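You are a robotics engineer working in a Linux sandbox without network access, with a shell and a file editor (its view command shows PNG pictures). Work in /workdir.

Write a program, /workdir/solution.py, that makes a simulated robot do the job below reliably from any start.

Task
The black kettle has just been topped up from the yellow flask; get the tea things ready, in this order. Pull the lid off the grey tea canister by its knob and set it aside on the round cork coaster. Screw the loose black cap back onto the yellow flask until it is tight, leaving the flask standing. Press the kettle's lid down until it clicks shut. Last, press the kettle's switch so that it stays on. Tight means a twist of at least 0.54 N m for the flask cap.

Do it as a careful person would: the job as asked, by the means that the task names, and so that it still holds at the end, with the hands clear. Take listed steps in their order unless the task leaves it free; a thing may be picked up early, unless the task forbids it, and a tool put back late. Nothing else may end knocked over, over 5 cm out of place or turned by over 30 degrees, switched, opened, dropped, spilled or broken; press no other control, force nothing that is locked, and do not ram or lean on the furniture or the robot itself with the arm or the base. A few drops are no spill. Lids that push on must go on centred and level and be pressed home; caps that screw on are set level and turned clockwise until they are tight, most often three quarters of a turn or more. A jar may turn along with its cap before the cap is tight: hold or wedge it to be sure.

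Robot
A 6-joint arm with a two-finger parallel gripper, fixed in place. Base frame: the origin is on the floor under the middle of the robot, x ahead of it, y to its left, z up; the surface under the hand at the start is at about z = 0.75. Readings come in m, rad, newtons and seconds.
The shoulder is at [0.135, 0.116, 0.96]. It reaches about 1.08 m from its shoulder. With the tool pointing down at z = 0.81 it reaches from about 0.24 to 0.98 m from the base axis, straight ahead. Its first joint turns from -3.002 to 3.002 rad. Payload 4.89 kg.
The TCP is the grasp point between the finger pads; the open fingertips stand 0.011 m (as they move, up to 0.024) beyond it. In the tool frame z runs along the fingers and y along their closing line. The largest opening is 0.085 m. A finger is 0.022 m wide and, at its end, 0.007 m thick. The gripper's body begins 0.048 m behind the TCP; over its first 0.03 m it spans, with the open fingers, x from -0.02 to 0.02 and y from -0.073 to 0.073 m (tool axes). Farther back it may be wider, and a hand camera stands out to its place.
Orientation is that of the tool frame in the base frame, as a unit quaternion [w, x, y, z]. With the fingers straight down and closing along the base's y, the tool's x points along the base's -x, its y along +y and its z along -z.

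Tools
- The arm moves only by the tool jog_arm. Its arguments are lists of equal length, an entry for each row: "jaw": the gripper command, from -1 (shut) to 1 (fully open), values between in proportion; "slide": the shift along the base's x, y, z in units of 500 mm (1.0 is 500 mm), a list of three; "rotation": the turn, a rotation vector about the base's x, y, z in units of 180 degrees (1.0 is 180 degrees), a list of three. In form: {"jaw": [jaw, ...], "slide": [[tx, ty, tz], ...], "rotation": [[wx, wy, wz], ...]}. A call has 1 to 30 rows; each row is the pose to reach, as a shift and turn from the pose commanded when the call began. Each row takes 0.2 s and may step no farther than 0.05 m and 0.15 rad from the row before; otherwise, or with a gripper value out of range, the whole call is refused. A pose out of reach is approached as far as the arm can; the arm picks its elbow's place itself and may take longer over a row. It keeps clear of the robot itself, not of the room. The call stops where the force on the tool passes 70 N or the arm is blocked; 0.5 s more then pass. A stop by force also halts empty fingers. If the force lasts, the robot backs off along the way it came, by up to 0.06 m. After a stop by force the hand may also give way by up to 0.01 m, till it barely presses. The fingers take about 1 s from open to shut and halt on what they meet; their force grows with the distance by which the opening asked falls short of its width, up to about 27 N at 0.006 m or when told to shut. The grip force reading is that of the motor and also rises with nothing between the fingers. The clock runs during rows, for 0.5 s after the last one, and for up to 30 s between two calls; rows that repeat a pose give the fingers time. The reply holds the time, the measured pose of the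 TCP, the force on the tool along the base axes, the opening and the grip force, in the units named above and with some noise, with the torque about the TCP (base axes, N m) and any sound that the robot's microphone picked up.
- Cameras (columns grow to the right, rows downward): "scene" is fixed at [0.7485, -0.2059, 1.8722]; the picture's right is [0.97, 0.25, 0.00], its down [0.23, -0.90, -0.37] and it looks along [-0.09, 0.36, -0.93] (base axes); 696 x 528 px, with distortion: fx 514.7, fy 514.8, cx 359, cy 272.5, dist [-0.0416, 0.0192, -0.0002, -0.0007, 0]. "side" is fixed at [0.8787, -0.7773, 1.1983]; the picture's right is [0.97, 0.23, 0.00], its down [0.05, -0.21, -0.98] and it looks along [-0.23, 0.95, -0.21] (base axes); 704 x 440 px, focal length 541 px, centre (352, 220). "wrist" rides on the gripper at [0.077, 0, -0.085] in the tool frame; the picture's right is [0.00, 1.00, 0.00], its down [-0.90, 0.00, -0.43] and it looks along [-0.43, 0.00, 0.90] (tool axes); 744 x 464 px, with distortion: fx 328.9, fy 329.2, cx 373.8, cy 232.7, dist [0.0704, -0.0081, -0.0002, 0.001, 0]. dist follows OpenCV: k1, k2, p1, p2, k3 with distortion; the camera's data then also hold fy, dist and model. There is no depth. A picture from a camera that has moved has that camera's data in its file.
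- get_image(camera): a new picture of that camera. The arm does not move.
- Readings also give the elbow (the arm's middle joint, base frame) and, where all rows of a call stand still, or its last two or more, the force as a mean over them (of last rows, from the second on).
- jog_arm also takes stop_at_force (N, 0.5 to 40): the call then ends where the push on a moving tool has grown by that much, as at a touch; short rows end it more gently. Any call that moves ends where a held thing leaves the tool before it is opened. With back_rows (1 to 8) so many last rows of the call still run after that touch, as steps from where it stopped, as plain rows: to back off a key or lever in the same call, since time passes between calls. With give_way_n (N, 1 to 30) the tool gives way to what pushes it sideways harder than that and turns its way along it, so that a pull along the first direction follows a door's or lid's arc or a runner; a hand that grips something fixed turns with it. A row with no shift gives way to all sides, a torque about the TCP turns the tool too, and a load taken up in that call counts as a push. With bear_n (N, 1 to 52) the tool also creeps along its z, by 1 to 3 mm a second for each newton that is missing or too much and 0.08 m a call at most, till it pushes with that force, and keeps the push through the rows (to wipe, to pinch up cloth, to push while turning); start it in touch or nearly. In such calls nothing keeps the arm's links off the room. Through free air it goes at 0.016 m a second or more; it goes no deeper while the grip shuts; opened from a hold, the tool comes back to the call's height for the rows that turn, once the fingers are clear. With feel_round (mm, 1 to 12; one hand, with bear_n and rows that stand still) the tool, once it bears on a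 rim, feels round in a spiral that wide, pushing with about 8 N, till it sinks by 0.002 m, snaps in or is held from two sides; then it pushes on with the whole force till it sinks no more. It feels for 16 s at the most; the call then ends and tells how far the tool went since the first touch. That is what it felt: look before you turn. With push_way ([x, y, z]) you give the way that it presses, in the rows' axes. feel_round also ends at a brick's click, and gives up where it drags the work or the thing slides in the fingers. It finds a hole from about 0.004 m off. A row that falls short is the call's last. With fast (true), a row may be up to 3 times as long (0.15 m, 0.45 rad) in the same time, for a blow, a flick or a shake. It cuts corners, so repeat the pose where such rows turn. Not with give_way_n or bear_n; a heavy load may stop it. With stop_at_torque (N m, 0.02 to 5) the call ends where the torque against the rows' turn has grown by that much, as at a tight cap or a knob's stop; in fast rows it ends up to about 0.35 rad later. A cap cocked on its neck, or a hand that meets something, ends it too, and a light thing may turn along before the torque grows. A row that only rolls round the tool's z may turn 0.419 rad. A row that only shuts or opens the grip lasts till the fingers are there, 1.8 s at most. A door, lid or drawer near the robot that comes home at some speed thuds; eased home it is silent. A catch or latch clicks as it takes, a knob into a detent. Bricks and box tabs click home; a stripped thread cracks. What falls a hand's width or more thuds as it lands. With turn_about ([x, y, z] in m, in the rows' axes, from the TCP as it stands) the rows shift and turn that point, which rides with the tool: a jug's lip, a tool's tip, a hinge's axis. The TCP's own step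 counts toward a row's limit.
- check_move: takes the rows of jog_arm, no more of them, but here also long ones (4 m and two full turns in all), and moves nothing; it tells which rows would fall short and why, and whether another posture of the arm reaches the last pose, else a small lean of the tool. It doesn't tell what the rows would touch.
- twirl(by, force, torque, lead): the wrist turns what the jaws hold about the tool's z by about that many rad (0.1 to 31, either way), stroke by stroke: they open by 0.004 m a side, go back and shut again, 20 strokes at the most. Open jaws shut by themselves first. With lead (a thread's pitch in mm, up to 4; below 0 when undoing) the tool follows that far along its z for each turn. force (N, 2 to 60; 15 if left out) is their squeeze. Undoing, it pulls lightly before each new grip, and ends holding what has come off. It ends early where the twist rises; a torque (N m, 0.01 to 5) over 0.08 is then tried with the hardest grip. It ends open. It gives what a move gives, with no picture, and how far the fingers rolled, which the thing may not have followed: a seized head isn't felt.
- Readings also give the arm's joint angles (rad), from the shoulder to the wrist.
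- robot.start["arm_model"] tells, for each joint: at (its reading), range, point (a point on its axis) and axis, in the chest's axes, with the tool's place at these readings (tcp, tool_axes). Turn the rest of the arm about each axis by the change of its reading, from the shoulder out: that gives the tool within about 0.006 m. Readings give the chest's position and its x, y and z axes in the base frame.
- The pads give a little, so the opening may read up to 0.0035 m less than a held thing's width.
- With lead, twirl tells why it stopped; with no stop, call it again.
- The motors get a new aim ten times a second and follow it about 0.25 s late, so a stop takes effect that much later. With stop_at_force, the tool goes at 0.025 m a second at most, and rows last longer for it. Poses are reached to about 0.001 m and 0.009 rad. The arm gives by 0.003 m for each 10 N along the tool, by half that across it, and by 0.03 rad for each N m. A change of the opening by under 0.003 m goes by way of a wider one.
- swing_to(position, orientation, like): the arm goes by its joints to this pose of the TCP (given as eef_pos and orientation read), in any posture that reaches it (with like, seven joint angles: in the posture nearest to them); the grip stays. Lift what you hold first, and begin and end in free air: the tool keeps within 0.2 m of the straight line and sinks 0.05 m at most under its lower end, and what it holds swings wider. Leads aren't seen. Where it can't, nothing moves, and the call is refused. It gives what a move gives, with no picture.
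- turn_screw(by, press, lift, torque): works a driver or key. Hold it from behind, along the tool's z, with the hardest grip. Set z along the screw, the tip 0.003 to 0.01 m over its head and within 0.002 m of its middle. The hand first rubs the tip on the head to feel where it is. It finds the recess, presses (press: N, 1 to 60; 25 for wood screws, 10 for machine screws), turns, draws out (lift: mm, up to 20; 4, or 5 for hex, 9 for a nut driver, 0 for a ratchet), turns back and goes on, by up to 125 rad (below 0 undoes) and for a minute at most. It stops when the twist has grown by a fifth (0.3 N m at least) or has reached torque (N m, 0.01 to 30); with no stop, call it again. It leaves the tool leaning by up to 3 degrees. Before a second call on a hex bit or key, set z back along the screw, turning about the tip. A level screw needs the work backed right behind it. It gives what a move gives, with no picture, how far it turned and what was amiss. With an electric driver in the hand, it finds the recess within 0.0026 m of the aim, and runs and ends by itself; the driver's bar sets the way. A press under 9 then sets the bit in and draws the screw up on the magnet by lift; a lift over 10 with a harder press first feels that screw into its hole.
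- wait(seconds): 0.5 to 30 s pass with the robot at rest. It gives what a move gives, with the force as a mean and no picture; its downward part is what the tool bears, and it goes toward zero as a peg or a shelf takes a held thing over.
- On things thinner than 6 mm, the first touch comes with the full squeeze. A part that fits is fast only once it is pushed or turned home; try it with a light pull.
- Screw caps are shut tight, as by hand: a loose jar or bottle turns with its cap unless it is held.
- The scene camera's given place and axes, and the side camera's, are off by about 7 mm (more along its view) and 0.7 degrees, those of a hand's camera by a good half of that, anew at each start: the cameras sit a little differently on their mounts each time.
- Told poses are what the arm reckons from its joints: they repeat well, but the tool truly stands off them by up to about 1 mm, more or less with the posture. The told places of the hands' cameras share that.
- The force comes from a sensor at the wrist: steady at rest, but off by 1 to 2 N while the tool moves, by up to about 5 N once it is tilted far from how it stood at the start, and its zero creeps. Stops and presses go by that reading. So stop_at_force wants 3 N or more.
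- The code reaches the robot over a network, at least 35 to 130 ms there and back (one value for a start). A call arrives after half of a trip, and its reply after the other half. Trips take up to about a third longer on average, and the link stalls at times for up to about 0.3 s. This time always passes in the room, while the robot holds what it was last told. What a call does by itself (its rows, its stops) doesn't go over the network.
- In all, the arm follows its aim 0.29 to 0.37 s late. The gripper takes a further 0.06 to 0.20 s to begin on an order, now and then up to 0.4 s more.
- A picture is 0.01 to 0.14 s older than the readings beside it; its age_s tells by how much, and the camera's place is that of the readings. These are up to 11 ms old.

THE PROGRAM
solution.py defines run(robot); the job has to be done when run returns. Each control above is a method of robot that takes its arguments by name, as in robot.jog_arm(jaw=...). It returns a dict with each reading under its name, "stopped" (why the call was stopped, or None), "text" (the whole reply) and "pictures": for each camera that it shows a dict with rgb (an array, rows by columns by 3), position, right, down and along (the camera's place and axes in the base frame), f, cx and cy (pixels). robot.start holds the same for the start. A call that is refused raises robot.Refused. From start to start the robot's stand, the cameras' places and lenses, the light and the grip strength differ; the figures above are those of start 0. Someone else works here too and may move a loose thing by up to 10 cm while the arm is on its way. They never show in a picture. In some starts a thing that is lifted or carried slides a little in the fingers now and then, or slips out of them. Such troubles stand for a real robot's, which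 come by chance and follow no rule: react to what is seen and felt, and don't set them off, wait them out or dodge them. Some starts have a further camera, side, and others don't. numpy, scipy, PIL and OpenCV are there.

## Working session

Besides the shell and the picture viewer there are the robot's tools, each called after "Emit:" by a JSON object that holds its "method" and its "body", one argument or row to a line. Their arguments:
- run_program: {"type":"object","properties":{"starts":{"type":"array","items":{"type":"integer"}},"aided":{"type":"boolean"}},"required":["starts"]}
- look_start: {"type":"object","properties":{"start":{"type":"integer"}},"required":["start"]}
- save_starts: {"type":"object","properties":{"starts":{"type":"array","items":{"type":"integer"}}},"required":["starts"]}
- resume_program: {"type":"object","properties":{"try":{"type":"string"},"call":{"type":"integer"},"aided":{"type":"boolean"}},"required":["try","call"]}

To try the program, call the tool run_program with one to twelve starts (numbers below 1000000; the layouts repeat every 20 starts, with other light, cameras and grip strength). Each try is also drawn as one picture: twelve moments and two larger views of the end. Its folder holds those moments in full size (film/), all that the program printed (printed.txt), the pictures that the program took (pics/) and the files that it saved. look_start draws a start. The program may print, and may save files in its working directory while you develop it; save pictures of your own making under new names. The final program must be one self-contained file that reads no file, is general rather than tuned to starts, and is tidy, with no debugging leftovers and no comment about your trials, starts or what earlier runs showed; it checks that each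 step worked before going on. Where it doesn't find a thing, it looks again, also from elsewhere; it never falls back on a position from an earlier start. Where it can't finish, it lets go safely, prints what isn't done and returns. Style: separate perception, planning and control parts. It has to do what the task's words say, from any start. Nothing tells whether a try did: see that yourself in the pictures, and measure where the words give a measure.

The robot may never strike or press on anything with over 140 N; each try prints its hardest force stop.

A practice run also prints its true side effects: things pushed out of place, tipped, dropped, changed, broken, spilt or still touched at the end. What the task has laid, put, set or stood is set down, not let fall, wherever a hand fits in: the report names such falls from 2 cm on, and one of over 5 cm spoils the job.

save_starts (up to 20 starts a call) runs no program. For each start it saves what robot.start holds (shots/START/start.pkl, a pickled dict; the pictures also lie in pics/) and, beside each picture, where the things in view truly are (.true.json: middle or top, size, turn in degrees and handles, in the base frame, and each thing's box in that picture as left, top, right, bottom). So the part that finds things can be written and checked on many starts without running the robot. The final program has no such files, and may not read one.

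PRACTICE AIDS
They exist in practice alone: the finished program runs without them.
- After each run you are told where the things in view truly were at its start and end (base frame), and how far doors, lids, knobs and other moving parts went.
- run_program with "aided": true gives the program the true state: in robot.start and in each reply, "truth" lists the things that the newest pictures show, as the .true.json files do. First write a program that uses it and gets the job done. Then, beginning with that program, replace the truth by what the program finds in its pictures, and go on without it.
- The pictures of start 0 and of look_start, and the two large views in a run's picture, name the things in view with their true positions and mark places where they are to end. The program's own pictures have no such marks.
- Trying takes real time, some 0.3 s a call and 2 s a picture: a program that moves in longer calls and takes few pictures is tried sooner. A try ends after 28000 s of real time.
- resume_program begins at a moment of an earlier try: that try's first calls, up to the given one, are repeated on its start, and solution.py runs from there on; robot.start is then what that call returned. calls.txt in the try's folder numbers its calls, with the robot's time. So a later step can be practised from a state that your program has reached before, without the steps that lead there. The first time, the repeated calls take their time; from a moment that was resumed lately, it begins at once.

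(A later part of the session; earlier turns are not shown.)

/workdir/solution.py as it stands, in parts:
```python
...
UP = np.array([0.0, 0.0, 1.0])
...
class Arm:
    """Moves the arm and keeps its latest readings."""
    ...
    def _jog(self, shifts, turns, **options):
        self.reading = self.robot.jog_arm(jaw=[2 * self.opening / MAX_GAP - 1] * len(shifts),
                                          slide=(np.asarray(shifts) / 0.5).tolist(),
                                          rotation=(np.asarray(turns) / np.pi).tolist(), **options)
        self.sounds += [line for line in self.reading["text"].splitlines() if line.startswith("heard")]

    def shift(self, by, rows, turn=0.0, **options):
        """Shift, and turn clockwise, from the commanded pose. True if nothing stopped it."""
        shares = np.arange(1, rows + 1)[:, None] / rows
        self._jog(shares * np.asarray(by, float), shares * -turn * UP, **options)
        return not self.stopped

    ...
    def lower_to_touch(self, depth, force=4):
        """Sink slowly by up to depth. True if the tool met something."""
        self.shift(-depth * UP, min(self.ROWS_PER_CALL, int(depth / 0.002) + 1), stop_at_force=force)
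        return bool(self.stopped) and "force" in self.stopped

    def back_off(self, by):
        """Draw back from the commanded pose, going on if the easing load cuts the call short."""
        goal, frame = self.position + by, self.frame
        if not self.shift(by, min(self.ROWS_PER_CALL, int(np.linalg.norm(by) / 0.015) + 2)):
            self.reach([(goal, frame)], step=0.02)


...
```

```bash
cd /workdir; for r in 015_start1 015_start3 015_start5 015_start7 013_start0 014_start2 014_start4 014_start6; do echo == $r; grep -A1 -E "tighten_cap n|tighten n|turn_till_snug|lower_to_touch" runs/$r/log.txt | grep -v '^--' | sed -E 's/persist\///; s/stopped in row.*//' | awk '/^ +in hand/{printf " | %s %s %s %s yaw %s fl %s %s rel %s\n",$5,$6,$7,$8,$(NF-7),$(NF-5) $(NF-4),$(NF-2),$NF; next}{printf "%s",$0}' | grep -E "tighten|snug" | sed -E 's/^ *[0-9]+ t[0-9]+ //' | cut -c1-200 | head -24; done
```

```text
== 015_start1
screw_on_cap/turn_till_snug n4 p[0.5499, -0.0803, 0.9709] F[-2.8, 0.4, 15.0] M[0.12, 0.03, 0.02] g0.0552   | [-0.8 0.5 13.9] tilt yaw -94.0 fl [0.549,-0.08, -90.0 rel 356.0
screw_on_cap/turn_till_snug n30 p[0.5525, -0.0797, 0.9693] F[-0.2, 3.4, 15.0] M[0.1, 0.11, 0.05] g0.0552   | [ 0.2 -0.6 13.3] yaw 95.0 fl [0.552,-0.079, -98.0 rel 193.0
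screw_on_cap/turn_till_snug n30 p[0.5502, -0.0815, 0.9681] F[-0.4, -0.1, 1.0] M[-0.02, -0.04, -0.05] g0.0552  | [-0.4 0.2 14.1] tilt yaw -11.0 fl [0.55,-0.082, -120.0 rel 109.0
tighten_cap/lower_to_touch n11 p[0.5509, -0.0822, 0.9894] F[0.3, -0.2, 1.6] M[0.02, 0.02, 0.01] g0.0276  | [ 0.9 -0.1 35.4] yaw -11.0 fl [0.55,-0.082, -119.0 rel 108.0
tighten_cap n10 p[0.5512, -0.0826, 0.9885] F[-5.4, 0.3, 51.1] M[0.09, 0.32, 0.01] g0.03   | [ 1.5 0.4 34.5] yaw -11.0 fl [0.55,-0.082, -119.0 rel 108.0
tighten_cap n2 p[0.5514, -0.0826, 0.9885] F[-6.1, 0.7, 51.6] M[0.12, 0.33, 0.4] g0.03   | [ 1.8 0.2 34.5] yaw -15.0 fl [0.55,-0.082, -120.0 rel 105.0
tighten_cap n2 p[0.5517, -0.0824, 0.9885] F[-5.1, 0.8, 50.3] M[0.13, 0.23, 0.45] g0.03   | [ 1. 0.1 34.5] yaw -18.0 fl [0.55,-0.081, -121.0 rel 103.0
tighten_cap n2 p[0.5517, -0.0824, 0.9882] F[-4.9, 1.8, 51.5] M[0.3, 0.31, 0.44] g0.03   | [ 1.5 0.9 34.2] yaw -21.0 fl [0.551,-0.081, -123.0 rel 102.0
tighten_cap n2 p[0.5516, -0.0825, 0.9881] F[-4.0, 2.3, 51.4] M[0.47, 0.15, 0.57] g0.03   | [ 1.5 0.7 34.1] yaw -23.0 fl [0.551,-0.08, -124.0 rel 101.0
tighten_cap n2 p[0.5518, -0.0823, 0.9881] F[-3.6, 3.2, 51.3] M[0.49, 0.12, 0.4] g0.03   | [ 1.3 1.7 34.1] yaw -25.0 fl [0.552,-0.08, -126.0 rel 101.0
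tighten_cap n2 p[0.5521, -0.082, 0.988] F[-3.4, 2.6, 51.2] M[0.27, 0.17, 0.47] g0.0304   | [ 1.5 1.2 34. yaw -27.0 fl [0.552,-0.08, -128.0 rel 101.0
tighten_cap n2 p[0.5519, -0.0817, 0.9879] F[-2.4, 3.8, 51.3] M[0.55, 0.08, 0.41] g0.0304   | [ 0.6 1.4 33.9] yaw -28.0 fl [0.553,-0.08, -129.0 rel 101.0
tighten_cap/lower_to_touch n11 p[0.5537, -0.0802, 0.9893] F[-0.1, -0.2, 1.3] M[0.04, -0.03, 0.02] g0.0276  | [ 0.9 0.2 35.3] yaw -28.0 fl [0.553,-0.08, -129.0 rel 101.0
tighten_cap n10 p[0.5542, -0.0807, 0.9885] F[-7.9, 3.3, 52.7] M[0.29, 0.41, 0.0] g0.03   | [ 0.6 0.6 34.5] yaw -28.0 fl [0.553,-0.08, -129.0 rel 101.0
tighten_cap n2 p[0.555, -0.0804, 0.9883] F[-6.7, 3.7, 52.0] M[0.38, 0.37, 0.42] g0.03   | [ 1.5 0.1 34.3] yaw -31.0 fl [0.554,-0.079, -132.0 rel 101.0
tighten_cap n2 p[0.5555, -0.0799, 0.9882] F[-4.6, 3.0, 51.8] M[0.45, 0.22, 0.42] g0.03   | [ 1.1 0.5 34.2] yaw -34.0 fl [0.555,-0.079, -135.0 rel 101.0
tighten_cap n2 p[0.5558, -0.0799, 0.9882] F[-2.0, 3.9, 51.1] M[0.6, 0.17, 0.52] g0.03   | [ 0.9 1.5 34.2] yaw -36.0 fl [0.556,-0.078, -137.0 rel 101.0
tighten_cap n2 p[0.5552, -0.0801, 0.9881] F[-3.4, 6.1, 50.6] M[0.69, 0.08, 0.33] g0.03   | [-0.8 1.3 34.1] tilt yaw -37.0 fl [0.557,-0.079, -138.0 rel 101.0
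tighten_cap n2 p[0.5557, -0.08, 0.988] F[-2.9, 6.2, 50.9] M[0.58, 0.16, 0.35] g0.0304   | [-1.2 1.4 34. ] yaw -39.0 fl [0.558,-0.078, -140.0 rel 101.0
tighten_cap n2 p[0.556, -0.0797, 0.9879] F[-2.5, 7.2, 51.2] M[0.68, -0.11, 0.34] g0.0304   | [-1. 1.1 33.9] tilt yaw -41.0 fl [0.558,-0.079, -141.0 rel 100.0
tighten_cap n2 p[0.5563, -0.0793, 0.9877] F[0.5, 5.9, 52.8] M[0.69, -0.09, 0.4] g0.0308   | [-1.6 1.1 33.8] tilt yaw -43.0 fl [0.559,-0.079, -143.0 rel 100.0
tighten_cap/lower_to_touch n11 p[0.5603, -0.0787, 0.9895] F[0.2, -0.3, 1.5] M[0.03, 0.02, 0.01] g0.0276  | [ 1.4 -0.7 35.5] yaw -43.0 fl [0.559,-0.079, -143.0 rel 100.0
tighten_cap n10 p[0.5605, -0.0794, 0.9883] F[-7.7, 2.7, 51.8] M[0.34, 0.35, 0.01] g0.03   | [ 0.8 0.2 34.3] yaw -43.0 fl [0.559,-0.079, -143.0 rel 100.0
tighten_cap n2 p[0.5612, -0.0788, 0.9884] F[-6.2, 3.6, 52.1] M[0.49, 0.3, 0.38] g0.03   | [ 1.7 0.5 34.4] yaw -46.0 fl [0.56,-0.078, -146.0 rel 100.0
== 015_start3
screw_on_cap/turn_till_snug n4 p[0.5993, -0.0785, 0.971] F[-2.4, 1.4, 13.8] M[0.05, 0.15, 0.01] g0.0552   | [ 0.9 -0.1 14. yaw -93.0 fl [0.6,-0.079, -90.0 rel 357.0
screw_on_cap/turn_till_snug n30 p[0.6005, -0.0795, 0.9691] F[-2.5, 1.4, 14.1] M[0.09, 0.14, 0.06] g0.0552   | [ 0.7 0.1 14.1] yaw 96.0 fl [0.6,-0.079, -90.0 rel 186.0
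screw_on_cap/turn_till_snug n30 p[0.6005, -0.0798, 0.9682] F[0.5, -0.9, 0.6] M[0.12, 0.07, -0.07] g0.0552  | [ 0.9 0.2 14.2] yaw 20.0 fl [0.601,-0.079, -90.0 rel 110.0
tighten_cap/lower_to_touch n11 p[0.5992, -0.0789, 0.989] F[0.2, -0.4, 0.7] M[0.07, 0.03, 0.02] g0.0276  | [-1.7 0.3 35. ] yaw 20.0 fl [0.601,-0.079, -90.0 rel 110.0
tighten_cap n10 p[0.5997, -0.0789, 0.9878] F[-7.0, 2.7, 52.2] M[0.25, 0.39, 0.02] g0.0315   | [-1.2 -0.8 33.8] tilt yaw 20.0 fl [0.601,-0.079, -90.0 rel 110.0
tighten_cap n2 p[0.6002, -0.0787, 0.9878] F[-6.5, 4.2, 51.8] M[0.26, 0.35, 0.35] g0.0315   | [-1.7 0.2 33.8] tilt yaw 17.0 fl [0.601,-0.079, -90.0 rel 107.0
tighten_cap n2 p[0.6009, -0.0785, 0.9876] F[-3.8, 4.0, 51.5] M[0.33, 0.25, 0.45] g0.0313   | [-1. -0.2 33.6] tilt yaw 13.0 fl [0.602,-0.079, -92.0 rel 105.0
tighten_cap n2 p[0.6011, -0.0785, 0.9876] F[-3.4, 4.4, 51.9] M[0.26, 0.2, 0.58] g0.0313   | [-0.7 -0.2 33.6] tilt yaw 10.0 fl [0.602,-0.079, -93.0 rel 103.0
tighten_cap n2 p[0.6015, -0.0788, 0.9875] F[-3.6, 3.7, 52.0] M[0.32, 0.23, 0.48] g0.0313   | [-1.3 0.1 33.5] tilt yaw 6.0 fl [0.603,-0.079, -95.0 rel 101.0
tighten_cap n2 p[0.6015, -0.0785, 0.9875] F[-3.1, 3.4, 51.4] M[0.43, 0.21, 0.61] g0.0313   | [-2.1 0.4 33.5] tilt yaw 4.0 fl [0.603,-0.079, -96.0 rel 100.0
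tighten_cap n2 p[0.6018, -0.0783, 0.9873] F[-1.7, 4.5, 52.9] M[0.49, 0.14, 0.6] g0.0315   | [-2. 0.3 33.3] tilt yaw 3.0 fl [0.604,-0.079, -98.0 rel 101.0
tighten_cap n2 p[0.6016, -0.078, 0.9873] F[-2.8, 5.2, 52.5] M[0.41, 0.1, 0.49] g0.032   | [-3.1 0.8 33.3] tilt yaw 2.0 fl [0.605,-0.079, -98.0 rel 100.0
tighten_cap/lower_to_touch n11 p[0.604, -0.0774, 0.9888] F[0.1, 0.4, 0.4] M[-0.05, 0.01, 0.02] g0.0276  | [-1.3 -1.7 34.8] tilt yaw 1.0 fl [0.605,-0.079, -99.0 rel 100.0
tighten_cap n10 p[0.604, -0.0779, 0.9875] F[-6.5, 1.5, 50.3] M[-0.01, 0.32, 0.02] g0.0313   | [-0.9 -1. 33.5] tilt yaw 1.0 fl [0.605,-0.079, -99.0 rel 100.0
tighten_cap n2 p[0.6046, -0.0776, 0.9876] F[-5.7, 3.2, 51.9] M[0.5, 0.33, 0.45] g0.0313   | [-1.1 -0.3 33.6] tilt yaw -1.0 fl [0.606,-0.078, -101.0 rel 100.0
tighten_cap n2 p[0.6053, -0.0778, 0.9878] F[-3.0, 2.7, 51.0] M[0.42, 0.18, 0.63] g0.0313   | [-1.3 -0.2 33.8] tilt yaw -4.0 fl [0.607,-0.078, -104.0 rel 100.0
tighten_cap n2 p[0.6053, -0.0776, 0.9876] F[-5.0, 4.0, 52.1] M[0.48, 0.34, 0.46] g0.0315   | [-1.5 -0.2 33.6] tilt yaw -5.0 fl [0.607,-0.078, -105.0 rel 100.0
tighten_cap n2 p[0.6053, -0.0771, 0.9871] F[-4.2, 4.2, 51.1] M[0.41, 0.13, 0.51] g0.0313   | [-2.6 -0.3 33.1] tilt yaw -6.0 fl [0.608,-0.078, -106.0 rel 100.0
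tighten_cap n2 p[0.6055, -0.0768, 0.9871] F[-1.9, 4.2, 50.7] M[0.47, 0.1, 0.57] g0.0315   | [-3.2 0. 33.1] tilt yaw -8.0 fl [0.609,-0.078, -108.0 rel 100.0
tighten_cap n2 p[0.6058, -0.0767, 0.987] F[-2.1, 4.3, 50.6] M[0.39, 0.0, 0.56] g0.0315   | [-3.1 -0.1 33. ] yaw -10.0 fl [0.609,-0.078, -110.0 rel 100.0
tighten_cap n2 p[0.6058, -0.0762, 0.9869] F[-3.5, 5.5, 49.9] M[0.47, 0.03, 0.48] g0.032   | [-4.2 0.4 33. ] yaw -11.0 fl [0.61,-0.078, -111.0 rel 100.0
== 015_start5
screw_on_cap/turn_till_snug n4 p[0.5498, -0.0805, 0.9713] F[-2.5, 0.6, 14.3] M[0.17, 0.12, 0.0] g0.0552   | [-1.7 -0.4 14.3] tilt yaw -94.0 fl [0.549,-0.079, -90.0 rel 356.0
screw_on_cap/turn_till_snug n30 p[0.5506, -0.0802, 0.9694] F[1.7, 1.6, 13.8] M[0.17, 0.13, 0.05] g0.0552   | [-0.9 1. 14.4] tilt yaw 94.0 fl [0.552,-0.08, -96.0 rel 190.0
screw_on_cap/turn_till_snug n30 p[0.5505, -0.0807, 0.9686] F[0.5, -0.4, 1.2] M[-0.02, -0.04, -0.11] g0.0552  | [-0.5 -0.3 14.6] tilt yaw 5.0 fl [0.55,-0.081, -103.0 rel 108.0
tighten_cap/lower_to_touch n11 p[0.5493, -0.0815, 0.9889] F[0.9, -0.6, 1.4] M[0.07, 0.1, 0.02] g0.0283  | [-0.5 0.7 34.9] tilt yaw 5.0 fl [0.55,-0.081, -103.0 rel 108.0
tighten_cap n10 p[0.5498, -0.0817, 0.987] F[-5.6, 3.1, 48.6] M[0.19, 0.4, -0.03] g0.0319   | [ 0.3 0.7 33. yaw 5.0 fl [0.55,-0.081, -103.0 rel 108.0
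tighten_cap n2 p[0.5499, -0.0817, 0.9868] F[-5.7, 2.7, 51.8] M[0.05, 0.31, 0.36] g0.0324   | [-0.5 0.9 32.8] tilt yaw 2.0 fl [0.55,-0.081, -104.0 rel 106.0
tighten_cap n2 p[0.5505, -0.082, 0.9868] F[-4.1, 1.6, 49.1] M[0.09, 0.37, 0.37] g0.0324   | [ 0.2 1. 32.8] yaw -1.0 fl [0.551,-0.081, -105.0 rel 104.0
tighten_cap n2 p[0.551, -0.082, 0.9866] F[-4.8, 2.0, 52.1] M[0.09, 0.31, 0.38] g0.0324   | [-0.2 1.1 32.6] tilt yaw -4.0 fl [0.552,-0.081, -106.0 rel 102.0
tighten_cap n2 p[0.5508, -0.082, 0.9865] F[-2.2, 2.9, 51.9] M[0.28, 0.32, 0.56] g0.0329   | [-0.2 1.3 32.5] tilt yaw -5.0 fl [0.552,-0.081, -106.0 rel 101.0
tighten_cap n2 p[0.5509, -0.0822, 0.9863] F[-2.7, 0.8, 51.4] M[0.16, 0.34, 0.55] g0.0329   | [-0. 1.5 32.3] tilt yaw -6.0 fl [0.552,-0.081, -107.0 rel 101.0
tighten_cap n2 p[0.551, -0.0826, 0.9861] F[-3.2, 0.7, 52.0] M[0.2, 0.35, 0.53] g0.0331   | [ 0.6 1.7 32.1] yaw -6.0 fl [0.552,-0.081, -107.0 rel 101.0
tighten_cap n2 p[0.551, -0.083, 0.9858] F[-3.2, 0.7, 51.3] M[0.21, 0.3, 0.49] g0.0336   | [ 0.9 2. 31.8] yaw -6.0 fl [0.552,-0.081, -107.0 rel 101.0
== 015_start7
screw_on_cap/turn_till_snug n4 p[0.6002, -0.0797, 0.974] F[-0.7, -0.8, 13.7] M[-0.02, 0.13, -0.02] g0.0557   | [ 0.7 -0.3 17. yaw -94.0 fl [0.601,-0.08, -90.0 rel 356.0
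screw_on_cap/turn_till_snug n30 p[0.6015, -0.0811, 0.9721] F[1.8, 1.0, 15.7] M[-0.09, 0.26, 0.05] g0.0557   | [ 0.5 -0.2 17.1] yaw 95.0 fl [0.601,-0.081, -90.0 rel 185.0
screw_on_cap/turn_till_snug n30 p[0.5994, -0.0814, 0.9714] F[-0.1, 0.5, 1.0] M[0.04, 0.03, -0.07] g0.0557  | [ 0.6 0.4 17.4] yaw 18.0 fl [0.6,-0.081, -92.0 rel 110.0
tighten_cap/lower_to_touch n11 p[0.5992, -0.0801, 0.9894] F[-0.8, 0.8, 1.0] M[-0.12, -0.09, 0.02] g0.0281  | [-0.8 -0.9 35.4] tilt yaw 18.0 fl [0.6,-0.081, -91.0 rel 109.0
tighten_cap n10 p[0.5992, -0.0806, 0.9884] F[-6.8, 2.3, 53.7] M[0.27, 0.3, 0.01] g0.0299   | [-0.6 -0.4 34.4] tilt yaw 18.0 fl [0.6,-0.081, -91.0 rel 109.0
tighten_cap n2 p[0.5994, -0.0808, 0.9884] F[-7.8, 1.5, 51.9] M[0.18, 0.29, 0.35] g0.0299   | [-0.4 -0.2 34.4] tilt yaw 15.0 fl [0.6,-0.081, -91.0 rel 106.0
tighten_cap n2 p[0.5997, -0.0805, 0.9883] F[-5.9, 4.3, 52.2] M[0.25, 0.16, 0.43] g0.0299   | [-1.1 -0.3 34.3] tilt yaw 11.0 fl [0.6,-0.081, -92.0 rel 103.0
tighten_cap n2 p[0.6001, -0.0803, 0.9881] F[-4.6, 3.2, 51.9] M[0.27, 0.19, 0.42] g0.0299   | [-0.8 -0.6 34.1] tilt yaw 8.0 fl [0.601,-0.081, -93.0 rel 101.0
tighten_cap n2 p[0.5999, -0.08, 0.988] F[-3.3, 2.3, 51.5] M[0.31, 0.25, 0.62] g0.0299   | [-0.5 0.2 34. ] yaw 5.0 fl [0.601,-0.08, -94.0 rel 99.0
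tighten_cap n2 p[0.6001, -0.0799, 0.9879] F[-3.5, 3.2, 51.0] M[0.24, 0.08, 0.61] g0.0304   | [-0.6 0.1 33.9] tilt yaw 4.0 fl [0.601,-0.08, -95.0 rel 99.0
tighten_cap n2 p[0.6, -0.0799, 0.9878] F[-3.8, 1.8, 53.1] M[0.27, 0.18, 0.64] g0.0308   | [-1.3 0.5 33.8] tilt yaw 3.0 fl [0.602,-0.08, -96.0 rel 99.0
tighten_cap n2 p[0.6003, -0.0798, 0.9877] F[-3.9, 2.4, 53.2] M[0.2, 0.16, 0.63] g0.0308   | [-1.2 0.4 33.7] tilt yaw 2.0 fl [0.602,-0.08, -97.0 rel 99.0
== 013_start0
tighten_cap/lower_to_touch n11 p[0.6546, -0.0795, 0.9885] F[-0.5, 0.5, 1.0] M[-0.07, -0.07, -0.02] g0.0277  | [ 1.6 0.2 34.5] yaw -52.0 fl [0.653,-0.079, -164.0 rel 112.0
<module>/tighten_cap n10 p[0.6548, -0.0796, 0.9871] F[-6.9, 3.0, 51.8] M[0.16, 0.38, 0.0] g0.03   | [ 0.9 -0.5 33.1] yaw -52.0 fl [0.654,-0.08, -164.0 rel 112.0
<module>/tighten_cap n2 p[0.6551, -0.0793, 0.9871] F[-6.9, 4.1, 52.0] M[0.14, 0.33, 0.35] g0.03   | [ 1.3 0.2 33.1] yaw -55.0 fl [0.654,-0.079, -164.0 rel 109.0
<module>/tighten_cap n2 p[0.6552, -0.0791, 0.9871] F[-6.5, 2.3, 51.3] M[0.07, 0.29, 0.44] g0.03   | [ 1.5 -0.2 33.1] yaw -59.0 fl [0.654,-0.079, -165.0 rel 106.0
<module>/tighten_cap n2 p[0.6553, -0.0795, 0.9871] F[-3.7, 3.1, 51.4] M[0.29, 0.26, 0.59] g0.03   | [ 0.8 0.3 33.1] yaw -63.0 fl [0.654,-0.079, -166.0 rel 103.0
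<module>/tighten_cap n2 p[0.656, -0.0795, 0.9874] F[-3.2, 3.1, 51.1] M[0.32, 0.23, 0.65] g0.03   | [ 1. 1. 33.4] yaw -67.0 fl [0.656,-0.078, -169.0 rel 102.0
== 014_start2
tighten_cap/lower_to_touch n11 p[0.5523, -0.1315, 0.9891] F[0.5, 0.5, 1.7] M[-0.07, 0.04, 0.02] g0.028  | [ 1.1 -0.9 35.1] yaw 16.0 fl [0.551,-0.132, -93.0 rel 109.0
<module>/tighten_cap n10 p[0.5525, -0.1317, 0.9878] F[-6.2, 2.1, 51.5] M[0.27, 0.32, 0.03] g0.0304   | [ 0.6 -0.4 33.8] yaw 16.0 fl [0.551,-0.132, -93.0 rel 109.0
<module>/tighten_cap n2 p[0.5525, -0.1314, 0.9878] F[-4.8, 2.8, 51.5] M[0.21, 0.3, 0.41] g0.0304   | [ 0.5 -0.7 33.8] yaw 12.0 fl [0.551,-0.132, -93.0 rel 105.0
<module>/tighten_cap n2 p[0.5527, -0.1313, 0.9877] F[-3.7, 2.1, 50.8] M[0.28, 0.28, 0.51] g0.0304   | [ 0.7 -0.8 33.7] yaw 9.0 fl [0.552,-0.132, -94.0 rel 103.0
<module>/tighten_cap n2 p[0.553, -0.1315, 0.9877] F[-3.9, 2.4, 52.8] M[0.31, 0.23, 0.66] g0.0304   | [ 1.1 -0.9 33.7] yaw 5.0 fl [0.552,-0.132, -95.0 rel 100.0
== 014_start4
tighten_cap/lower_to_touch n11 p[0.6505, -0.08, 0.9896] F[0.3, 0.5, 1.1] M[-0.07, 0.04, 0.02] g0.0278  | [ 0.5 -0.2 35.6] yaw 19.0 fl [0.65,-0.08, -93.0 rel 112.0
<module>/tighten_cap n10 p[0.6506, -0.0806, 0.9882] F[-6.1, 1.0, 51.5] M[0.06, 0.26, 0.02] g0.0303   | [ 0.9 -0.6 34.2] yaw 19.0 fl [0.65,-0.081, -93.0 rel 112.0
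<module>/tighten_cap n2 p[0.6507, -0.0801, 0.9882] F[-5.3, 1.2, 50.4] M[0.03, 0.38, 0.34] g0.03   | [ 0.8 -1. 34.2] yaw 16.0 fl [0.65,-0.081, -93.0 rel 109.0
<module>/tighten_cap n2 p[0.6507, -0.0799, 0.9884] F[-3.6, 2.4, 51.4] M[0.09, 0.4, 0.46] g0.03   | [ 1. -0.2 34.4] yaw 12.0 fl [0.65,-0.08, -94.0 rel 106.0
<module>/tighten_cap n2 p[0.6508, -0.08, 0.9884] F[-3.5, 1.7, 50.9] M[0.11, 0.34, 0.56] g0.03   | [ 0.2 -0. 34.4] yaw 9.0 fl [0.651,-0.08, -94.0 rel 103.0
<module>/tighten_cap n2 p[0.6518, -0.0799, 0.9883] F[-1.9, 2.4, 51.3] M[0.23, 0.29, 0.7] g0.0303   | [ 1. -0.5 34.3] yaw 5.0 fl [0.651,-0.08, -97.0 rel 102.0
== 014_start6
tighten_cap/lower_to_touch n11 p[0.5512, -0.1309, 0.9895] F[0.2, 0.0, 1.0] M[0.0, 0.01, 0.01] g0.0277  | [ 1.9 -1.7 35.5] yaw 6.0 fl [0.549,-0.132, -102.0 rel 108.0
<module>/tighten_cap n10 p[0.5512, -0.1314, 0.9886] F[-4.8, 4.0, 52.0] M[0.3, 0.34, 0.01] g0.0297   | [ 1.3 -0.9 34.6] yaw 6.0 fl [0.549,-0.132, -102.0 rel 108.0
<module>/tighten_cap n2 p[0.5513, -0.1317, 0.9885] F[-4.3, 4.6, 53.8] M[0.38, 0.38, 0.37] g0.03   | [ 1.4 -0.8 34.5] yaw 2.0 fl [0.55,-0.132, -102.0 rel 104.0
<module>/tighten_cap n2 p[0.5514, -0.1316, 0.9885] F[-4.5, 3.2, 53.6] M[0.29, 0.28, 0.54] g0.03   | [ 1.6 -1.1 34.5] yaw -1.0 fl [0.55,-0.132, -103.0 rel 102.0
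<module>/tighten_cap n2 p[0.5522, -0.1318, 0.9883] F[-3.0, 2.2, 51.3] M[0.36, 0.2, 0.49] g0.03   | [ 1.5 -0.9 34.3] yaw -5.0 fl [0.551,-0.132, -105.0 rel 100.0
<module>/tighten_cap n2 p[0.5522, -0.1318, 0.9883] F[-1.6, 3.4, 50.1] M[0.39, 0.18, 0.65] g0.03   | [ 1.4 -1.1 34.3] yaw -8.0 fl [0.551,-0.132, -106.0 rel 98.0
```

```bash
cd /workdir; ls dev; for r in runs/00[4-9]* runs/01[0-2]*; do echo == $r; ls $r | tr '\n' ' '; echo; wc -l $r/printed.txt; done; grep -l stop_at_torque runs/*/calls.txt; cut -c1-220 runs/009_start0/printed.txt | head -60
```

```text
a.png
all_test.py
b.png
body.py
brief.py
build.sh
e1.py
e2.py
e3.py
e4.py
e5.py
e6.py
geo.py
hooks.py
kin.py
lib0.py
load.py
mod.py
plan_test.py
scene_0.png
scene_12.png
scene_18.png
scene_6.png
scene_test.py
sheet.py
show.py
side_0.png
side_12.png
side_18.png
side_6.png
t.py
t2.py
tones.py
view.py
wrist_0.png
wrist_12.png
wrist_18.png
wrist_6.png
wrist_test.py
== runs/004_start0
calls.txt film film.png pics printed.txt shots.pkl solution.py 
52 runs/004_start0/printed.txt
== runs/005_start0
calls.txt film film.png pics printed.txt shots.pkl solution.py 
47 runs/005_start0/printed.txt
== runs/006_start0
calls.txt film film.png pics printed.txt shots.pkl solution.py 
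38 runs/006_start0/printed.txt
== runs/007_start0
calls.txt film film.png pics printed.txt shots.pkl solution.py 
31 runs/007_start0/printed.txt
== runs/008_start0
calls.txt film film.png printed.txt solution.py 
16 runs/008_start0/printed.txt
== runs/009_start0
calls.txt film film.png printed.txt solution.py 
32 runs/009_start0/printed.txt
== runs/010_start0
calls.txt film film.png pics printed.txt shots.pkl solution.py 
40 runs/010_start0/printed.txt
== runs/011_start0
calls.txt film film.png log.txt pics printed.txt shots.pkl solution.py 
2 runs/011_start0/printed.txt
== runs/012_start0
calls.txt film film.png log.txt pics printed.txt shots.pkl solution.py 
3 runs/012_start0/printed.txt
gap 0.004
bear52 [0.651, -0.0817, 0.9882] F [-4.5, 4.7, 51.7] Mz -0.02 gap 0.0 flask [0.651, -0.082] -97.0 rel 138.0 slip 20 
turn [0.6508, -0.0819, 0.9879] F [-4.5, 2.4, 52.5] Mz 0.25 gap 0.0 flask [0.651, -0.082] -97.0 rel 112.0 slip 22 
turn [0.651, -0.0828, 0.9879] F [-6.2, -0.2, 50.9] Mz 0.31 gap 0.0 flask [0.651, -0.082] -97.0 rel 112.0 slip 26 
turn [0.6511, -0.083, 0.9879] F [-6.8, -0.6, 51.3] Mz 0.28 gap 0.0 flask [0.652, -0.082] -97.0 rel 112.0 slip 30 
turn [0.6513, -0.0833, 0.9879] F [-8.1, 1.0, 54.5] Mz 0.25 gap 0.0 flask [0.652, -0.082] -98.0 rel 112.0 slip 33 
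turn [0.6511, -0.0832, 0.9878] F [-7.8, 0.3, 52.7] Mz 0.3 gap 0.0 flask [0.652, -0.082] -98.0 rel 112.0 slip 37 
back [0.6523, -0.0812, 0.9878] F [-1.5, 4.8, 53.1] Mz -0.32 gap 0.0 flask [0.652, -0.082] -97.0 rel 112.0 slip 13 
gap 0.016
bear52 [0.6516, -0.0823, 0.9882] F [-7.0, 2.0, 52.2] Mz 0.01 gap 0.0165 flask [0.652, -0.082] -97.0 rel 112.0 slip -6 
turn [0.6517, -0.0825, 0.9882] F [-7.0, 2.9, 52.3] Mz 0.28 gap 0.0168 flask [0.652, -0.082] -97.0 rel 110.0 slip -7 
turn [0.6518, -0.0825, 0.9882] F [-5.7, 1.2, 51.8] Mz 0.45 gap 0.0168 flask [0.652, -0.082] -98.0 rel 108.0 slip -6 
turn [0.6518, -0.0824, 0.9881] F [-4.4, 2.7, 51.4] Mz 0.59 gap 0.0168 flask [0.652, -0.082] -99.0 rel 107.0 slip -4 
turn [0.6518, -0.0823, 0.9881] F [-4.0, 1.0, 52.8] Mz 0.57 gap 0.0168 flask [0.652, -0.081] -99.0 rel 105.0 slip -2 
turn [0.652, -0.0826, 0.988] F [-4.1, 0.9, 52.3] Mz 0.58 gap 0.0168 flask [0.652, -0.081] -99.0 rel 105.0 slip 2 
back [0.6543, -0.0813, 0.988] F [2.7, 6.5, 52.0] Mz -0.51 gap 0.0171 flask [0.652, -0.081] -98.0 rel 105.0 slip -21 
gap 0.024
bear52 [0.6496, -0.0832, 0.9874] F [-6.5, 3.7, 51.6] Mz 0.0 gap 0.0255 flask [0.652, -0.081] -98.0 rel 105.0 slip -17 
turn [0.6497, -0.0837, 0.9874] F [-3.6, 1.5, 50.9] Mz -0.59 gap 0.0255 flask [0.652, -0.082] -96.0 rel 107.0 slip -17 
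turn [0.6497, -0.0833, 0.9874] F [-3.8, 2.1, 51.0] Mz 0.6 gap 0.0255 flask [0.652, -0.082] -96.0 rel 105.0 slip -17 
turn [0.6505, -0.0832, 0.9876] F [-2.3, 2.1, 50.8] Mz 0.66 gap 0.0255 flask [0.653, -0.082] -98.0 rel 104.0 slip -16 
turn [0.6509, -0.0834, 0.9875] F [-0.6, 1.6, 50.6] Mz 0.68 gap 0.0255 flask [0.654, -0.082] -101.0 rel 103.0 slip -16 
turn [0.6514, -0.0839, 0.9875] F [-0.2, 0.5, 50.2] Mz 0.68 gap 0.0255 flask [0.654, -0.083] -105.0 rel 103.0 slip -16 
back [0.6508, -0.0848, 0.9875] F [-3.1, -1.1, 52.3] Mz -0.73 gap 0.0263 flask [0.653, -0.084] -84.0 rel 103.0 slip -18 
gap 0.03
bear52 [0.6537, -0.0846, 0.987] F [-7.2, 1.7, 52.1] Mz 0.01 gap 0.0325 flask [0.654, -0.084] -83.0 rel 103.0 slip -1 
turn [0.6545, -0.0851, 0.9871] F [-2.7, 0.8, 51.2] Mz -0.71 gap 0.0325 flask [0.655, -0.086] -77.0 rel 103.0 slip -1 
turn [0.655, -0.0852, 0.987] F [-2.7, -0.1, 54.1] Mz 0.7 gap 0.0328 flask [0.655, -0.086] -78.0 rel 103.0 slip 0 
turn [0.6555, -0.0846, 0.987] F [0.2, 2.2, 52.8] Mz 0.66 gap 0.0328 flask [0.656, -0.086] -82.0 rel 103.0 slip 0 
turn [0.6556, -0.085, 0.9871] F [-0.1, -1.2, 50.7] Mz 0.7 gap 0.0325 flask [0.656, -0.086] -86.0 rel 103.0 slip 0 
turn [0.6557, -0.0857, 0.9871] F [-0.1, -0.6, 50.8] Mz 0.72 gap 0.0325 flask [0.656, -0.087] -89.0 rel 102.0 slip 0 
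back [0.655, -0.0859, 0.9869] F [-3.4, 0.5, 52.7] Mz -0.75 gap 0.0328 flask [0.656, -0.087] -67.0 rel 102.0 slip -1 
```

```bash
cd /workdir; cat > dev/e7.py <<'EOF'

def run(robot):
    arm = Arm(robot, None)
    arm.opening = 0.028
    T = {}
    def show(tag):
        r = arm.reading
        for t in r.get('truth', []): T[t['name']] = t
        f, c = T.get('yellow flask', {}), T.get('flask cap', {})
        print(f"{tag:8s} t{r['time']:.1f}", r['eef_pos'], 'F', r['contact_force'], 'M', r['moment'], 'g', r['finger_gap'], 'flask', f.get('centre'), f.get('yaw'), 'rel', (c.get('yaw', 0) - f.get('yaw', 0)) % 360, (r['stopped'] or '')[:60])
    arm.lower_to_touch(0.02); show('touch')
    print(T['flask cap']); 
    arm.shift(np.zeros(3), 10, bear_n=52); show('bear')
    for k in range(3):
        F = np.array(arm.reading['contact_force']) * [1, 1, 0]
        arm._jog([F * 0.00015] * 3, np.zeros((3, 3)), bear_n=52); show('null')
    for k in range(7):
        F = np.array(arm.reading['contact_force']) * [1, 1, 0]
        arm.shift(F * 0.0001, 2, turn=0.07, bear_n=52); show('turn')
    print(arm.reading['text'])
    arm.back_off(0.05 * UP); show('off')
EOF
cat src/p[1-4]*.py dev/e7.py > solution.py; sed -n 54,58p runs/015_start1/calls.txt
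```

```text
54 127.5 s jog_arm
55 128.6 s jog_arm
56 130.9 s jog_arm
57 133.7 s jog_arm
58 134.8 s jog_arm
```

Emit:
{"method": "resume_program", "body": {
  "try": "015_start1",
  "call": 55,
  "aided": true
}}

```text
start 1: the program ran to its end; ended at 150 s after 14 calls; force stops 0; side effects: none; picture: runs/016_start1/film.png
truly, at the start (base frame, m): canister middle [0.85, -0.08, 0.817], turned -90.0 degrees; yellow flask middle [0.55, -0.08, 0.856], turned -90.0 degrees; kettle lid middle [0.535, 0.33, 1.022], turned to 82.0 degrees (shut 0.0, open 82.0); kettle switch middle [0.538, 0.233, 0.788], turned to 0.0 degrees (shut 0.0, open 14.0)
truly, at the end (base frame, m): canister middle [0.85, -0.08, 0.817], turned -90.0 degrees; yellow flask middle [0.55, -0.082, 0.856], turned -122.0 degrees; kettle lid middle [0.535, 0.33, 1.022], turned to 82.0 degrees (shut 0.0, open 82.0); kettle switch middle [0.538, 0.233, 0.788], turned to 0.0 degrees (shut 0.0, open 14.0); flask cap middle [0.55, -0.082, 0.954], turned -22.0 degrees; mug middle [0.43, 0.09, 0.797], turned -70.0 degrees; teaspoon middle [0.55, 0.17, 0.757], turned 2.0 degrees
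truly, parts that move: kettle lid turns from 0 (shut) to 82 (open) degrees: 82 at the start, 82 to 82 on the way, 82 at the end; kettle switch turns from 0 (shut) to 14 (open) degrees: 0 at the start, 0 to 0 on the way, 0 at the end; middle desk drawer slides from 0 (shut) to 290 (open) mm: 0 at the start, 0 to 0 on the way, 0 at the end
touch    t130.9 [0.551, -0.0822, 0.9897] F [0.3, -0.2, 1.6] M [0.02, 0.02, 0.01] g 0.0276 flask [0.55, -0.082, 0.856] -119.0 rel 108.0 stopped in row 9: the force on the tool changed by as much a
{'name': 'flask cap', 'centre': [0.55, -0.082, 0.954], 'size': [0.056, 0.056, 0.022], 'yaw': -11.0, 'tilt': 0, 'foot_top_z': [0.943, 0.965]}
bear     t133.7 [0.5511, -0.0825, 0.9884] F [-5.4, 0.3, 51.1] M [0.09, 0.32, 0.01] g 0.03 flask [0.55, -0.082, 0.856] -119.0 rel 108.0 
null     t135.0 [0.5509, -0.0829, 0.9884] F [-3.8, 1.7, 51.7] M [0.33, 0.27, 0.01] g 0.03 flask [0.55, -0.082, 0.856] -119.0 rel 108.0 
null     t136.3 [0.5508, -0.0828, 0.9884] F [-1.9, 1.3, 53.7] M [0.29, 0.29, 0.02] g 0.03 flask [0.55, -0.082, 0.856] -119.0 rel 108.0 
null     t137.6 [0.5508, -0.0827, 0.9884] F [-1.7, 0.8, 51.5] M [0.29, 0.26, 0.02] g 0.03 flask [0.55, -0.082, 0.856] -119.0 rel 108.0 
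turn     t138.8 [0.5509, -0.0824, 0.9884] F [-2.1, 0.6, 51.5] M [0.22, 0.28, 0.47] g 0.03 flask [0.55, -0.082, 0.856] -120.0 rel 105.0 
turn     t139.9 [0.5508, -0.0824, 0.9884] F [-0.2, 0.9, 51.1] M [0.26, 0.21, 0.58] g 0.03 flask [0.55, -0.082, 0.856] -120.0 rel 102.0 
turn     t141.0 [0.5509, -0.0823, 0.9883] F [-2.1, 0.3, 51.0] M [0.17, 0.25, 0.63] g 0.03 flask [0.55, -0.082, 0.856] -120.0 rel 100.0 
turn     t142.1 [0.5508, -0.0826, 0.9882] F [-0.2, -1.6, 50.4] M [0.0, 0.26, 0.63] g 0.03 flask [0.55, -0.082, 0.856] -120.0 rel 99.0 
turn     t143.2 [0.551, -0.0828, 0.9881] F [0.8, -1.8, 50.9] M [0.0, 0.23, 0.62] g 0.0304 flask [0.55, -0.082, 0.856] -120.0 rel 99.0 
turn     t145.0 [0.5512, -0.0836, 0.9879] F [-0.2, -2.0, 52.7] M [0.0, 0.31, 0.54] g 0.0308 flask [0.55, -0.082, 0.856] -121.0 rel 100.0 
turn     t146.7 [0.5506, -0.0842, 0.9881] F [-1.1, -2.5, 51.3] M [0.04, 0.29, 0.54] g 0.0296 flask [0.55, -0.082, 0.856] -121.0 rel 100.0 
time: 146.7
eef_pos: [0.5506, -0.0842, 0.9881]
orientation: [0.008, 0.308, 0.951, -0.001]
contact_force: [-1.1, -2.5, 51.3]
moment: [0.04, 0.29, 0.54]
finger_gap: 0.0296
gripper_force: 10.4
joint angles: [-0.442, 0.042, 0.0, 1.941, 1.997, 1.571, 0.185]
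elbow: [0.079, -0.001, 1.385]
joints allow a turn about the tool's z of: [2.793, -3.142]
chest position: [-0.001, 0.0002, 0.9601]
chest axes: [[1.0, 0.0, 0.001], [0.0, 1.0, -0.0001], [-0.001, 0.0001, 1.0]]
off      t149.7 [0.5502, -0.084, 1.0384] F [0.1, -0.4, 0.3] M [0.05, 0.01, 0.0] g 0.028 flask [0.55, -0.082, 0.856] -122.0 rel 100.0
```

```bash
cd /workdir; sed -i 's/    arm.lower_to_touch(0.02); show/    arm.set_gap(0.04); arm.set_gap(0.032)\n    arm.lower_to_touch(0.02); show/; s/    print(T\[.flask cap.\]); //; s/    print(arm.reading\[.text.\])//; s/for k in range(3):/for k in range(2):/; s/F \* 0.00015/F * 0.0002/' dev/e7.py; cat src/p[1-4]*.py dev/e7.py > solution.py; grep -n "lower_to_touch n11" runs/015_start{3,5}/log.txt | cut -c1-100
```

```text
runs/015_start3/log.txt:115: 56 t129 persist/tighten_cap/lower_to_touch n11 p[0.5992, -0.0789, 0.989
runs/015_start3/log.txt:150: 75 t160 persist/tighten_cap/lower_to_touch n11 p[0.604, -0.0774, 0.9888
runs/015_start5/log.txt:118: 58 t135 persist/tighten_cap/lower_to_touch n11 p[0.5493, -0.0815, 0.988
```

Emit:
{"method": "resume_program", "body": {
  "try": "015_start1",
  "call": 55,
  "aided": true
}}

```text
start 1: the program ran to its end; ended at 150 s after 15 calls; force stops 0; side effects: none; picture: runs/017_start1/film.png
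truly, at the start (base frame, m): canister middle [0.85, -0.08, 0.817], turned -90.0 degrees; yellow flask middle [0.55, -0.08, 0.856], turned -90.0 degrees; kettle lid middle [0.535, 0.33, 1.022], turned to 82.0 degrees (shut 0.0, open 82.0); kettle switch middle [0.538, 0.233, 0.788], turned to 0.0 degrees (shut 0.0, open 14.0)
truly, at the end (base frame, m): canister middle [0.85, -0.08, 0.817], turned -90.0 degrees; yellow flask middle [0.55, -0.081, 0.856], turned -123.0 degrees; kettle lid middle [0.535, 0.33, 1.022], turned to 82.0 degrees (shut 0.0, open 82.0); kettle switch middle [0.538, 0.233, 0.788], turned to 0.0 degrees (shut 0.0, open 14.0); flask cap middle [0.55, -0.081, 0.954], turned -25.0 degrees; mug middle [0.43, 0.09, 0.797], turned -70.0 degrees; teaspoon middle [0.55, 0.17, 0.757], turned 2.0 degrees
truly, parts that move: kettle lid turns from 0 (shut) to 82 (open) degrees: 82 at the start, 82 to 82 on the way, 82 at the end; kettle switch turns from 0 (shut) to 14 (open) degrees: 0 at the start, 0 to 0 on the way, 0 at the end
touch    t133.2 [0.5511, -0.0821, 0.9893] F [0.5, -0.3, 1.2] M [0.02, 0.04, 0.03] g 0.0316 flask [0.55, -0.082, 0.856] -119.0 rel 108.0 stopped in row 9: the force on the tool changed by as much a
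bear     t135.9 [0.5513, -0.0829, 0.9882] F [-5.6, 1.2, 51.9] M [0.19, 0.35, 0.01] g 0.0344 flask [0.55, -0.082, 0.856] -119.0 rel 108.0 
null     t137.2 [0.5511, -0.0828, 0.9882] F [-2.9, 1.1, 51.9] M [0.2, 0.24, 0.03] g 0.0344 flask [0.55, -0.082, 0.856] -119.0 rel 108.0 
null     t138.5 [0.5511, -0.0828, 0.9882] F [-2.1, 0.6, 51.7] M [0.27, 0.26, 0.02] g 0.0344 flask [0.55, -0.082, 0.856] -119.0 rel 108.0 
turn     t139.6 [0.5511, -0.0828, 0.9882] F [-2.3, 0.2, 51.6] M [0.22, 0.2, 0.42] g 0.0344 flask [0.55, -0.082, 0.856] -120.0 rel 105.0 
turn     t140.7 [0.5511, -0.0827, 0.9881] F [-2.4, 0.3, 51.5] M [0.19, 0.21, 0.59] g 0.0344 flask [0.55, -0.082, 0.856] -120.0 rel 101.0 
turn     t141.8 [0.5504, -0.0827, 0.9878] F [-1.1, 0.4, 50.9] M [0.3, 0.21, 0.71] g 0.0344 flask [0.55, -0.082, 0.856] -120.0 rel 99.0 
turn     t142.9 [0.5505, -0.0826, 0.9877] F [-2.5, 1.0, 53.3] M [0.22, 0.25, 0.73] g 0.0348 flask [0.55, -0.082, 0.856] -121.0 rel 98.0 
turn     t144.7 [0.5502, -0.0822, 0.9877] F [-2.7, 0.6, 53.6] M [0.24, 0.22, 0.5] g 0.034 flask [0.55, -0.081, 0.856] -122.0 rel 98.0 
turn     t145.8 [0.5498, -0.0826, 0.9877] F [-2.9, 1.0, 53.3] M [0.36, 0.26, 0.71] g 0.034 flask [0.55, -0.081, 0.856] -123.0 rel 98.0 
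turn     t146.9 [0.5495, -0.0826, 0.9875] F [-1.7, 1.7, 53.4] M [0.38, 0.1, 0.66] g 0.0344 flask [0.55, -0.081, 0.856] -123.0 rel 98.0 
off      t149.9 [0.5491, -0.0826, 1.0374] F [0.2, -0.2, 0.2] M [0.03, 0.01, -0.01] g 0.0316 flask [0.55, -0.081, 0.856] -123.0 rel 98.0
```

```bash
cd /workdir; cat > dev/e8.py <<'EOF'

def run(robot):
    arm = Arm(robot, None)
    arm.opening = 0.0
    T = {}
    def show(tag):
        r = arm.reading
        for t in r.get('truth', []): T[t['name']] = t
        f, c = T.get('yellow flask', {}), T.get('flask cap', {})
        print(f"{tag:5s} t{r['time']:.0f}", r['eef_pos'], 'F', r['contact_force'], 'M', r['moment'], 'g', r['finger_gap'], 'flask', f.get('centre')[:2], f.get('yaw'), 'rel', (c.get('yaw', 0) - f.get('yaw', 0)) % 360, round(r['eef_pos'][2] - c['centre'][2], 4), (r['stopped'] or '')[:40])
    B = 20
    arm.shift(np.zeros(3), 4, bear_n=B); show('bear')
    for k in range(12):
        F = np.array(arm.reading['contact_force']) * [1, 1, 0]
        arm.shift(F * 0.0002, 6, turn=0.6, bear_n=B, stop_at_torque=0.11); show('turn')
        if arm.stopped: break
EOF
cat src/p[1-4]*.py dev/e8.py > solution.py
```

```text
(no output)
```

Emit:
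{"method": "resume_program", "body": {
  "try": "015_start1",
  "call": 45,
  "aided": true
}}

```text
start 1: the program ran to its end; ended at 115 s after 9 calls; force stops 0; side effects: flask/cap is still touched; picture: runs/018_start1/film.png
truly, at the start (base frame, m): canister middle [0.85, -0.08, 0.817], turned -90.0 degrees; yellow flask middle [0.55, -0.08, 0.856], turned -90.0 degrees; kettle lid middle [0.535, 0.33, 1.022], turned to 82.0 degrees (shut 0.0, open 82.0); kettle switch middle [0.538, 0.233, 0.788], turned to 0.0 degrees (shut 0.0, open 14.0)
truly, at the end (base frame, m): canister middle [0.85, -0.08, 0.817], turned -90.0 degrees; yellow flask middle [0.548, -0.081, 0.856], turned -90.0 degrees; kettle lid middle [0.535, 0.33, 1.022], turned to 82.0 degrees (shut 0.0, open 82.0); kettle switch middle [0.538, 0.233, 0.788], turned to 0.0 degrees (shut 0.0, open 14.0); flask cap middle [0.548, -0.081, 0.954], turned 18.0 degrees; mug middle [0.43, 0.09, 0.797], turned -70.0 degrees; teaspoon middle [0.55, 0.17, 0.757], turned 2.0 degrees; cleaning cloth middle [0.848, 0.137, 0.755], its own corners [[0.754, 0.028, 0.753], [0.963, 0.038, 0.757], [0.87, 0.171, 0.759], [0.734, 0.233, 0.755]], 88% lying open; kettle middle [0.514, 0.33, 0.864], turned 0.0 degrees
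truly, parts that move: kettle lid turns from 0 (shut) to 82 (open) degrees: 82 at the start, 82 to 82 on the way, 82 at the end; kettle switch turns from 0 (shut) to 14 (open) degrees: 0 at the start, 0 to 0 on the way, 0 at the end; middle desk drawer slides from 0 (shut) to 290 (open) mm: 0 at the start, 0 to 0 on the way, 0 at the end
bear  t100 [0.5498, -0.08, 0.971] F [-2.8, -1.3, 19.2] M [0.07, 0.09, 0.02] g 0.0552 flask [0.549, -0.08] -90.0 rel 356.0 0.014 
turn  t102 [0.5495, -0.0802, 0.9706] F [-1.8, -1.8, 19.4] M [0.11, 0.16, 0.06] g 0.0552 flask [0.549, -0.08] -90.0 rel 322.0 0.0136 
turn  t104 [0.5498, -0.0803, 0.9702] F [-2.2, 0.7, 19.7] M [0.04, -0.02, 0.06] g 0.0552 flask [0.549, -0.08] -90.0 rel 288.0 0.0142 
turn  t106 [0.5493, -0.0802, 0.9698] F [1.1, 0.8, 19.5] M [-0.11, 0.1, 0.05] g 0.0552 flask [0.549, -0.08] -90.0 rel 253.0 0.0138 
turn  t108 [0.5494, -0.0802, 0.9694] F [-2.2, -0.7, 19.3] M [-0.09, 0.01, 0.06] g 0.0552 flask [0.549, -0.08] -90.0 rel 219.0 0.0134 
turn  t110 [0.5492, -0.0802, 0.969] F [0.9, 0.9, 18.7] M [-0.13, 0.09, 0.07] g 0.0552 flask [0.549, -0.08] -90.0 rel 184.0 0.014 
turn  t112 [0.5491, -0.0801, 0.9689] F [0.4, 0.4, 21.2] M [0.04, 0.65, 0.06] g 0.0552 flask [0.549, -0.08] -90.0 rel 150.0 0.0139 
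turn  t114 [0.5495, -0.08, 0.9684] F [-1.2, -1.2, 20.1] M [0.05, 0.43, 0.06] g 0.0552 flask [0.549, -0.08] -90.0 rel 116.0 0.0144 
turn  t115 [0.5488, -0.0804, 0.9684] F [-0.4, 0.1, 1.7] M [0.02, -0.02, -0.08] g 0.0552 flask [0.548, -0.081] -90.0 rel 108.0 0.0144 stopped in row 4: the torque grew by the
```

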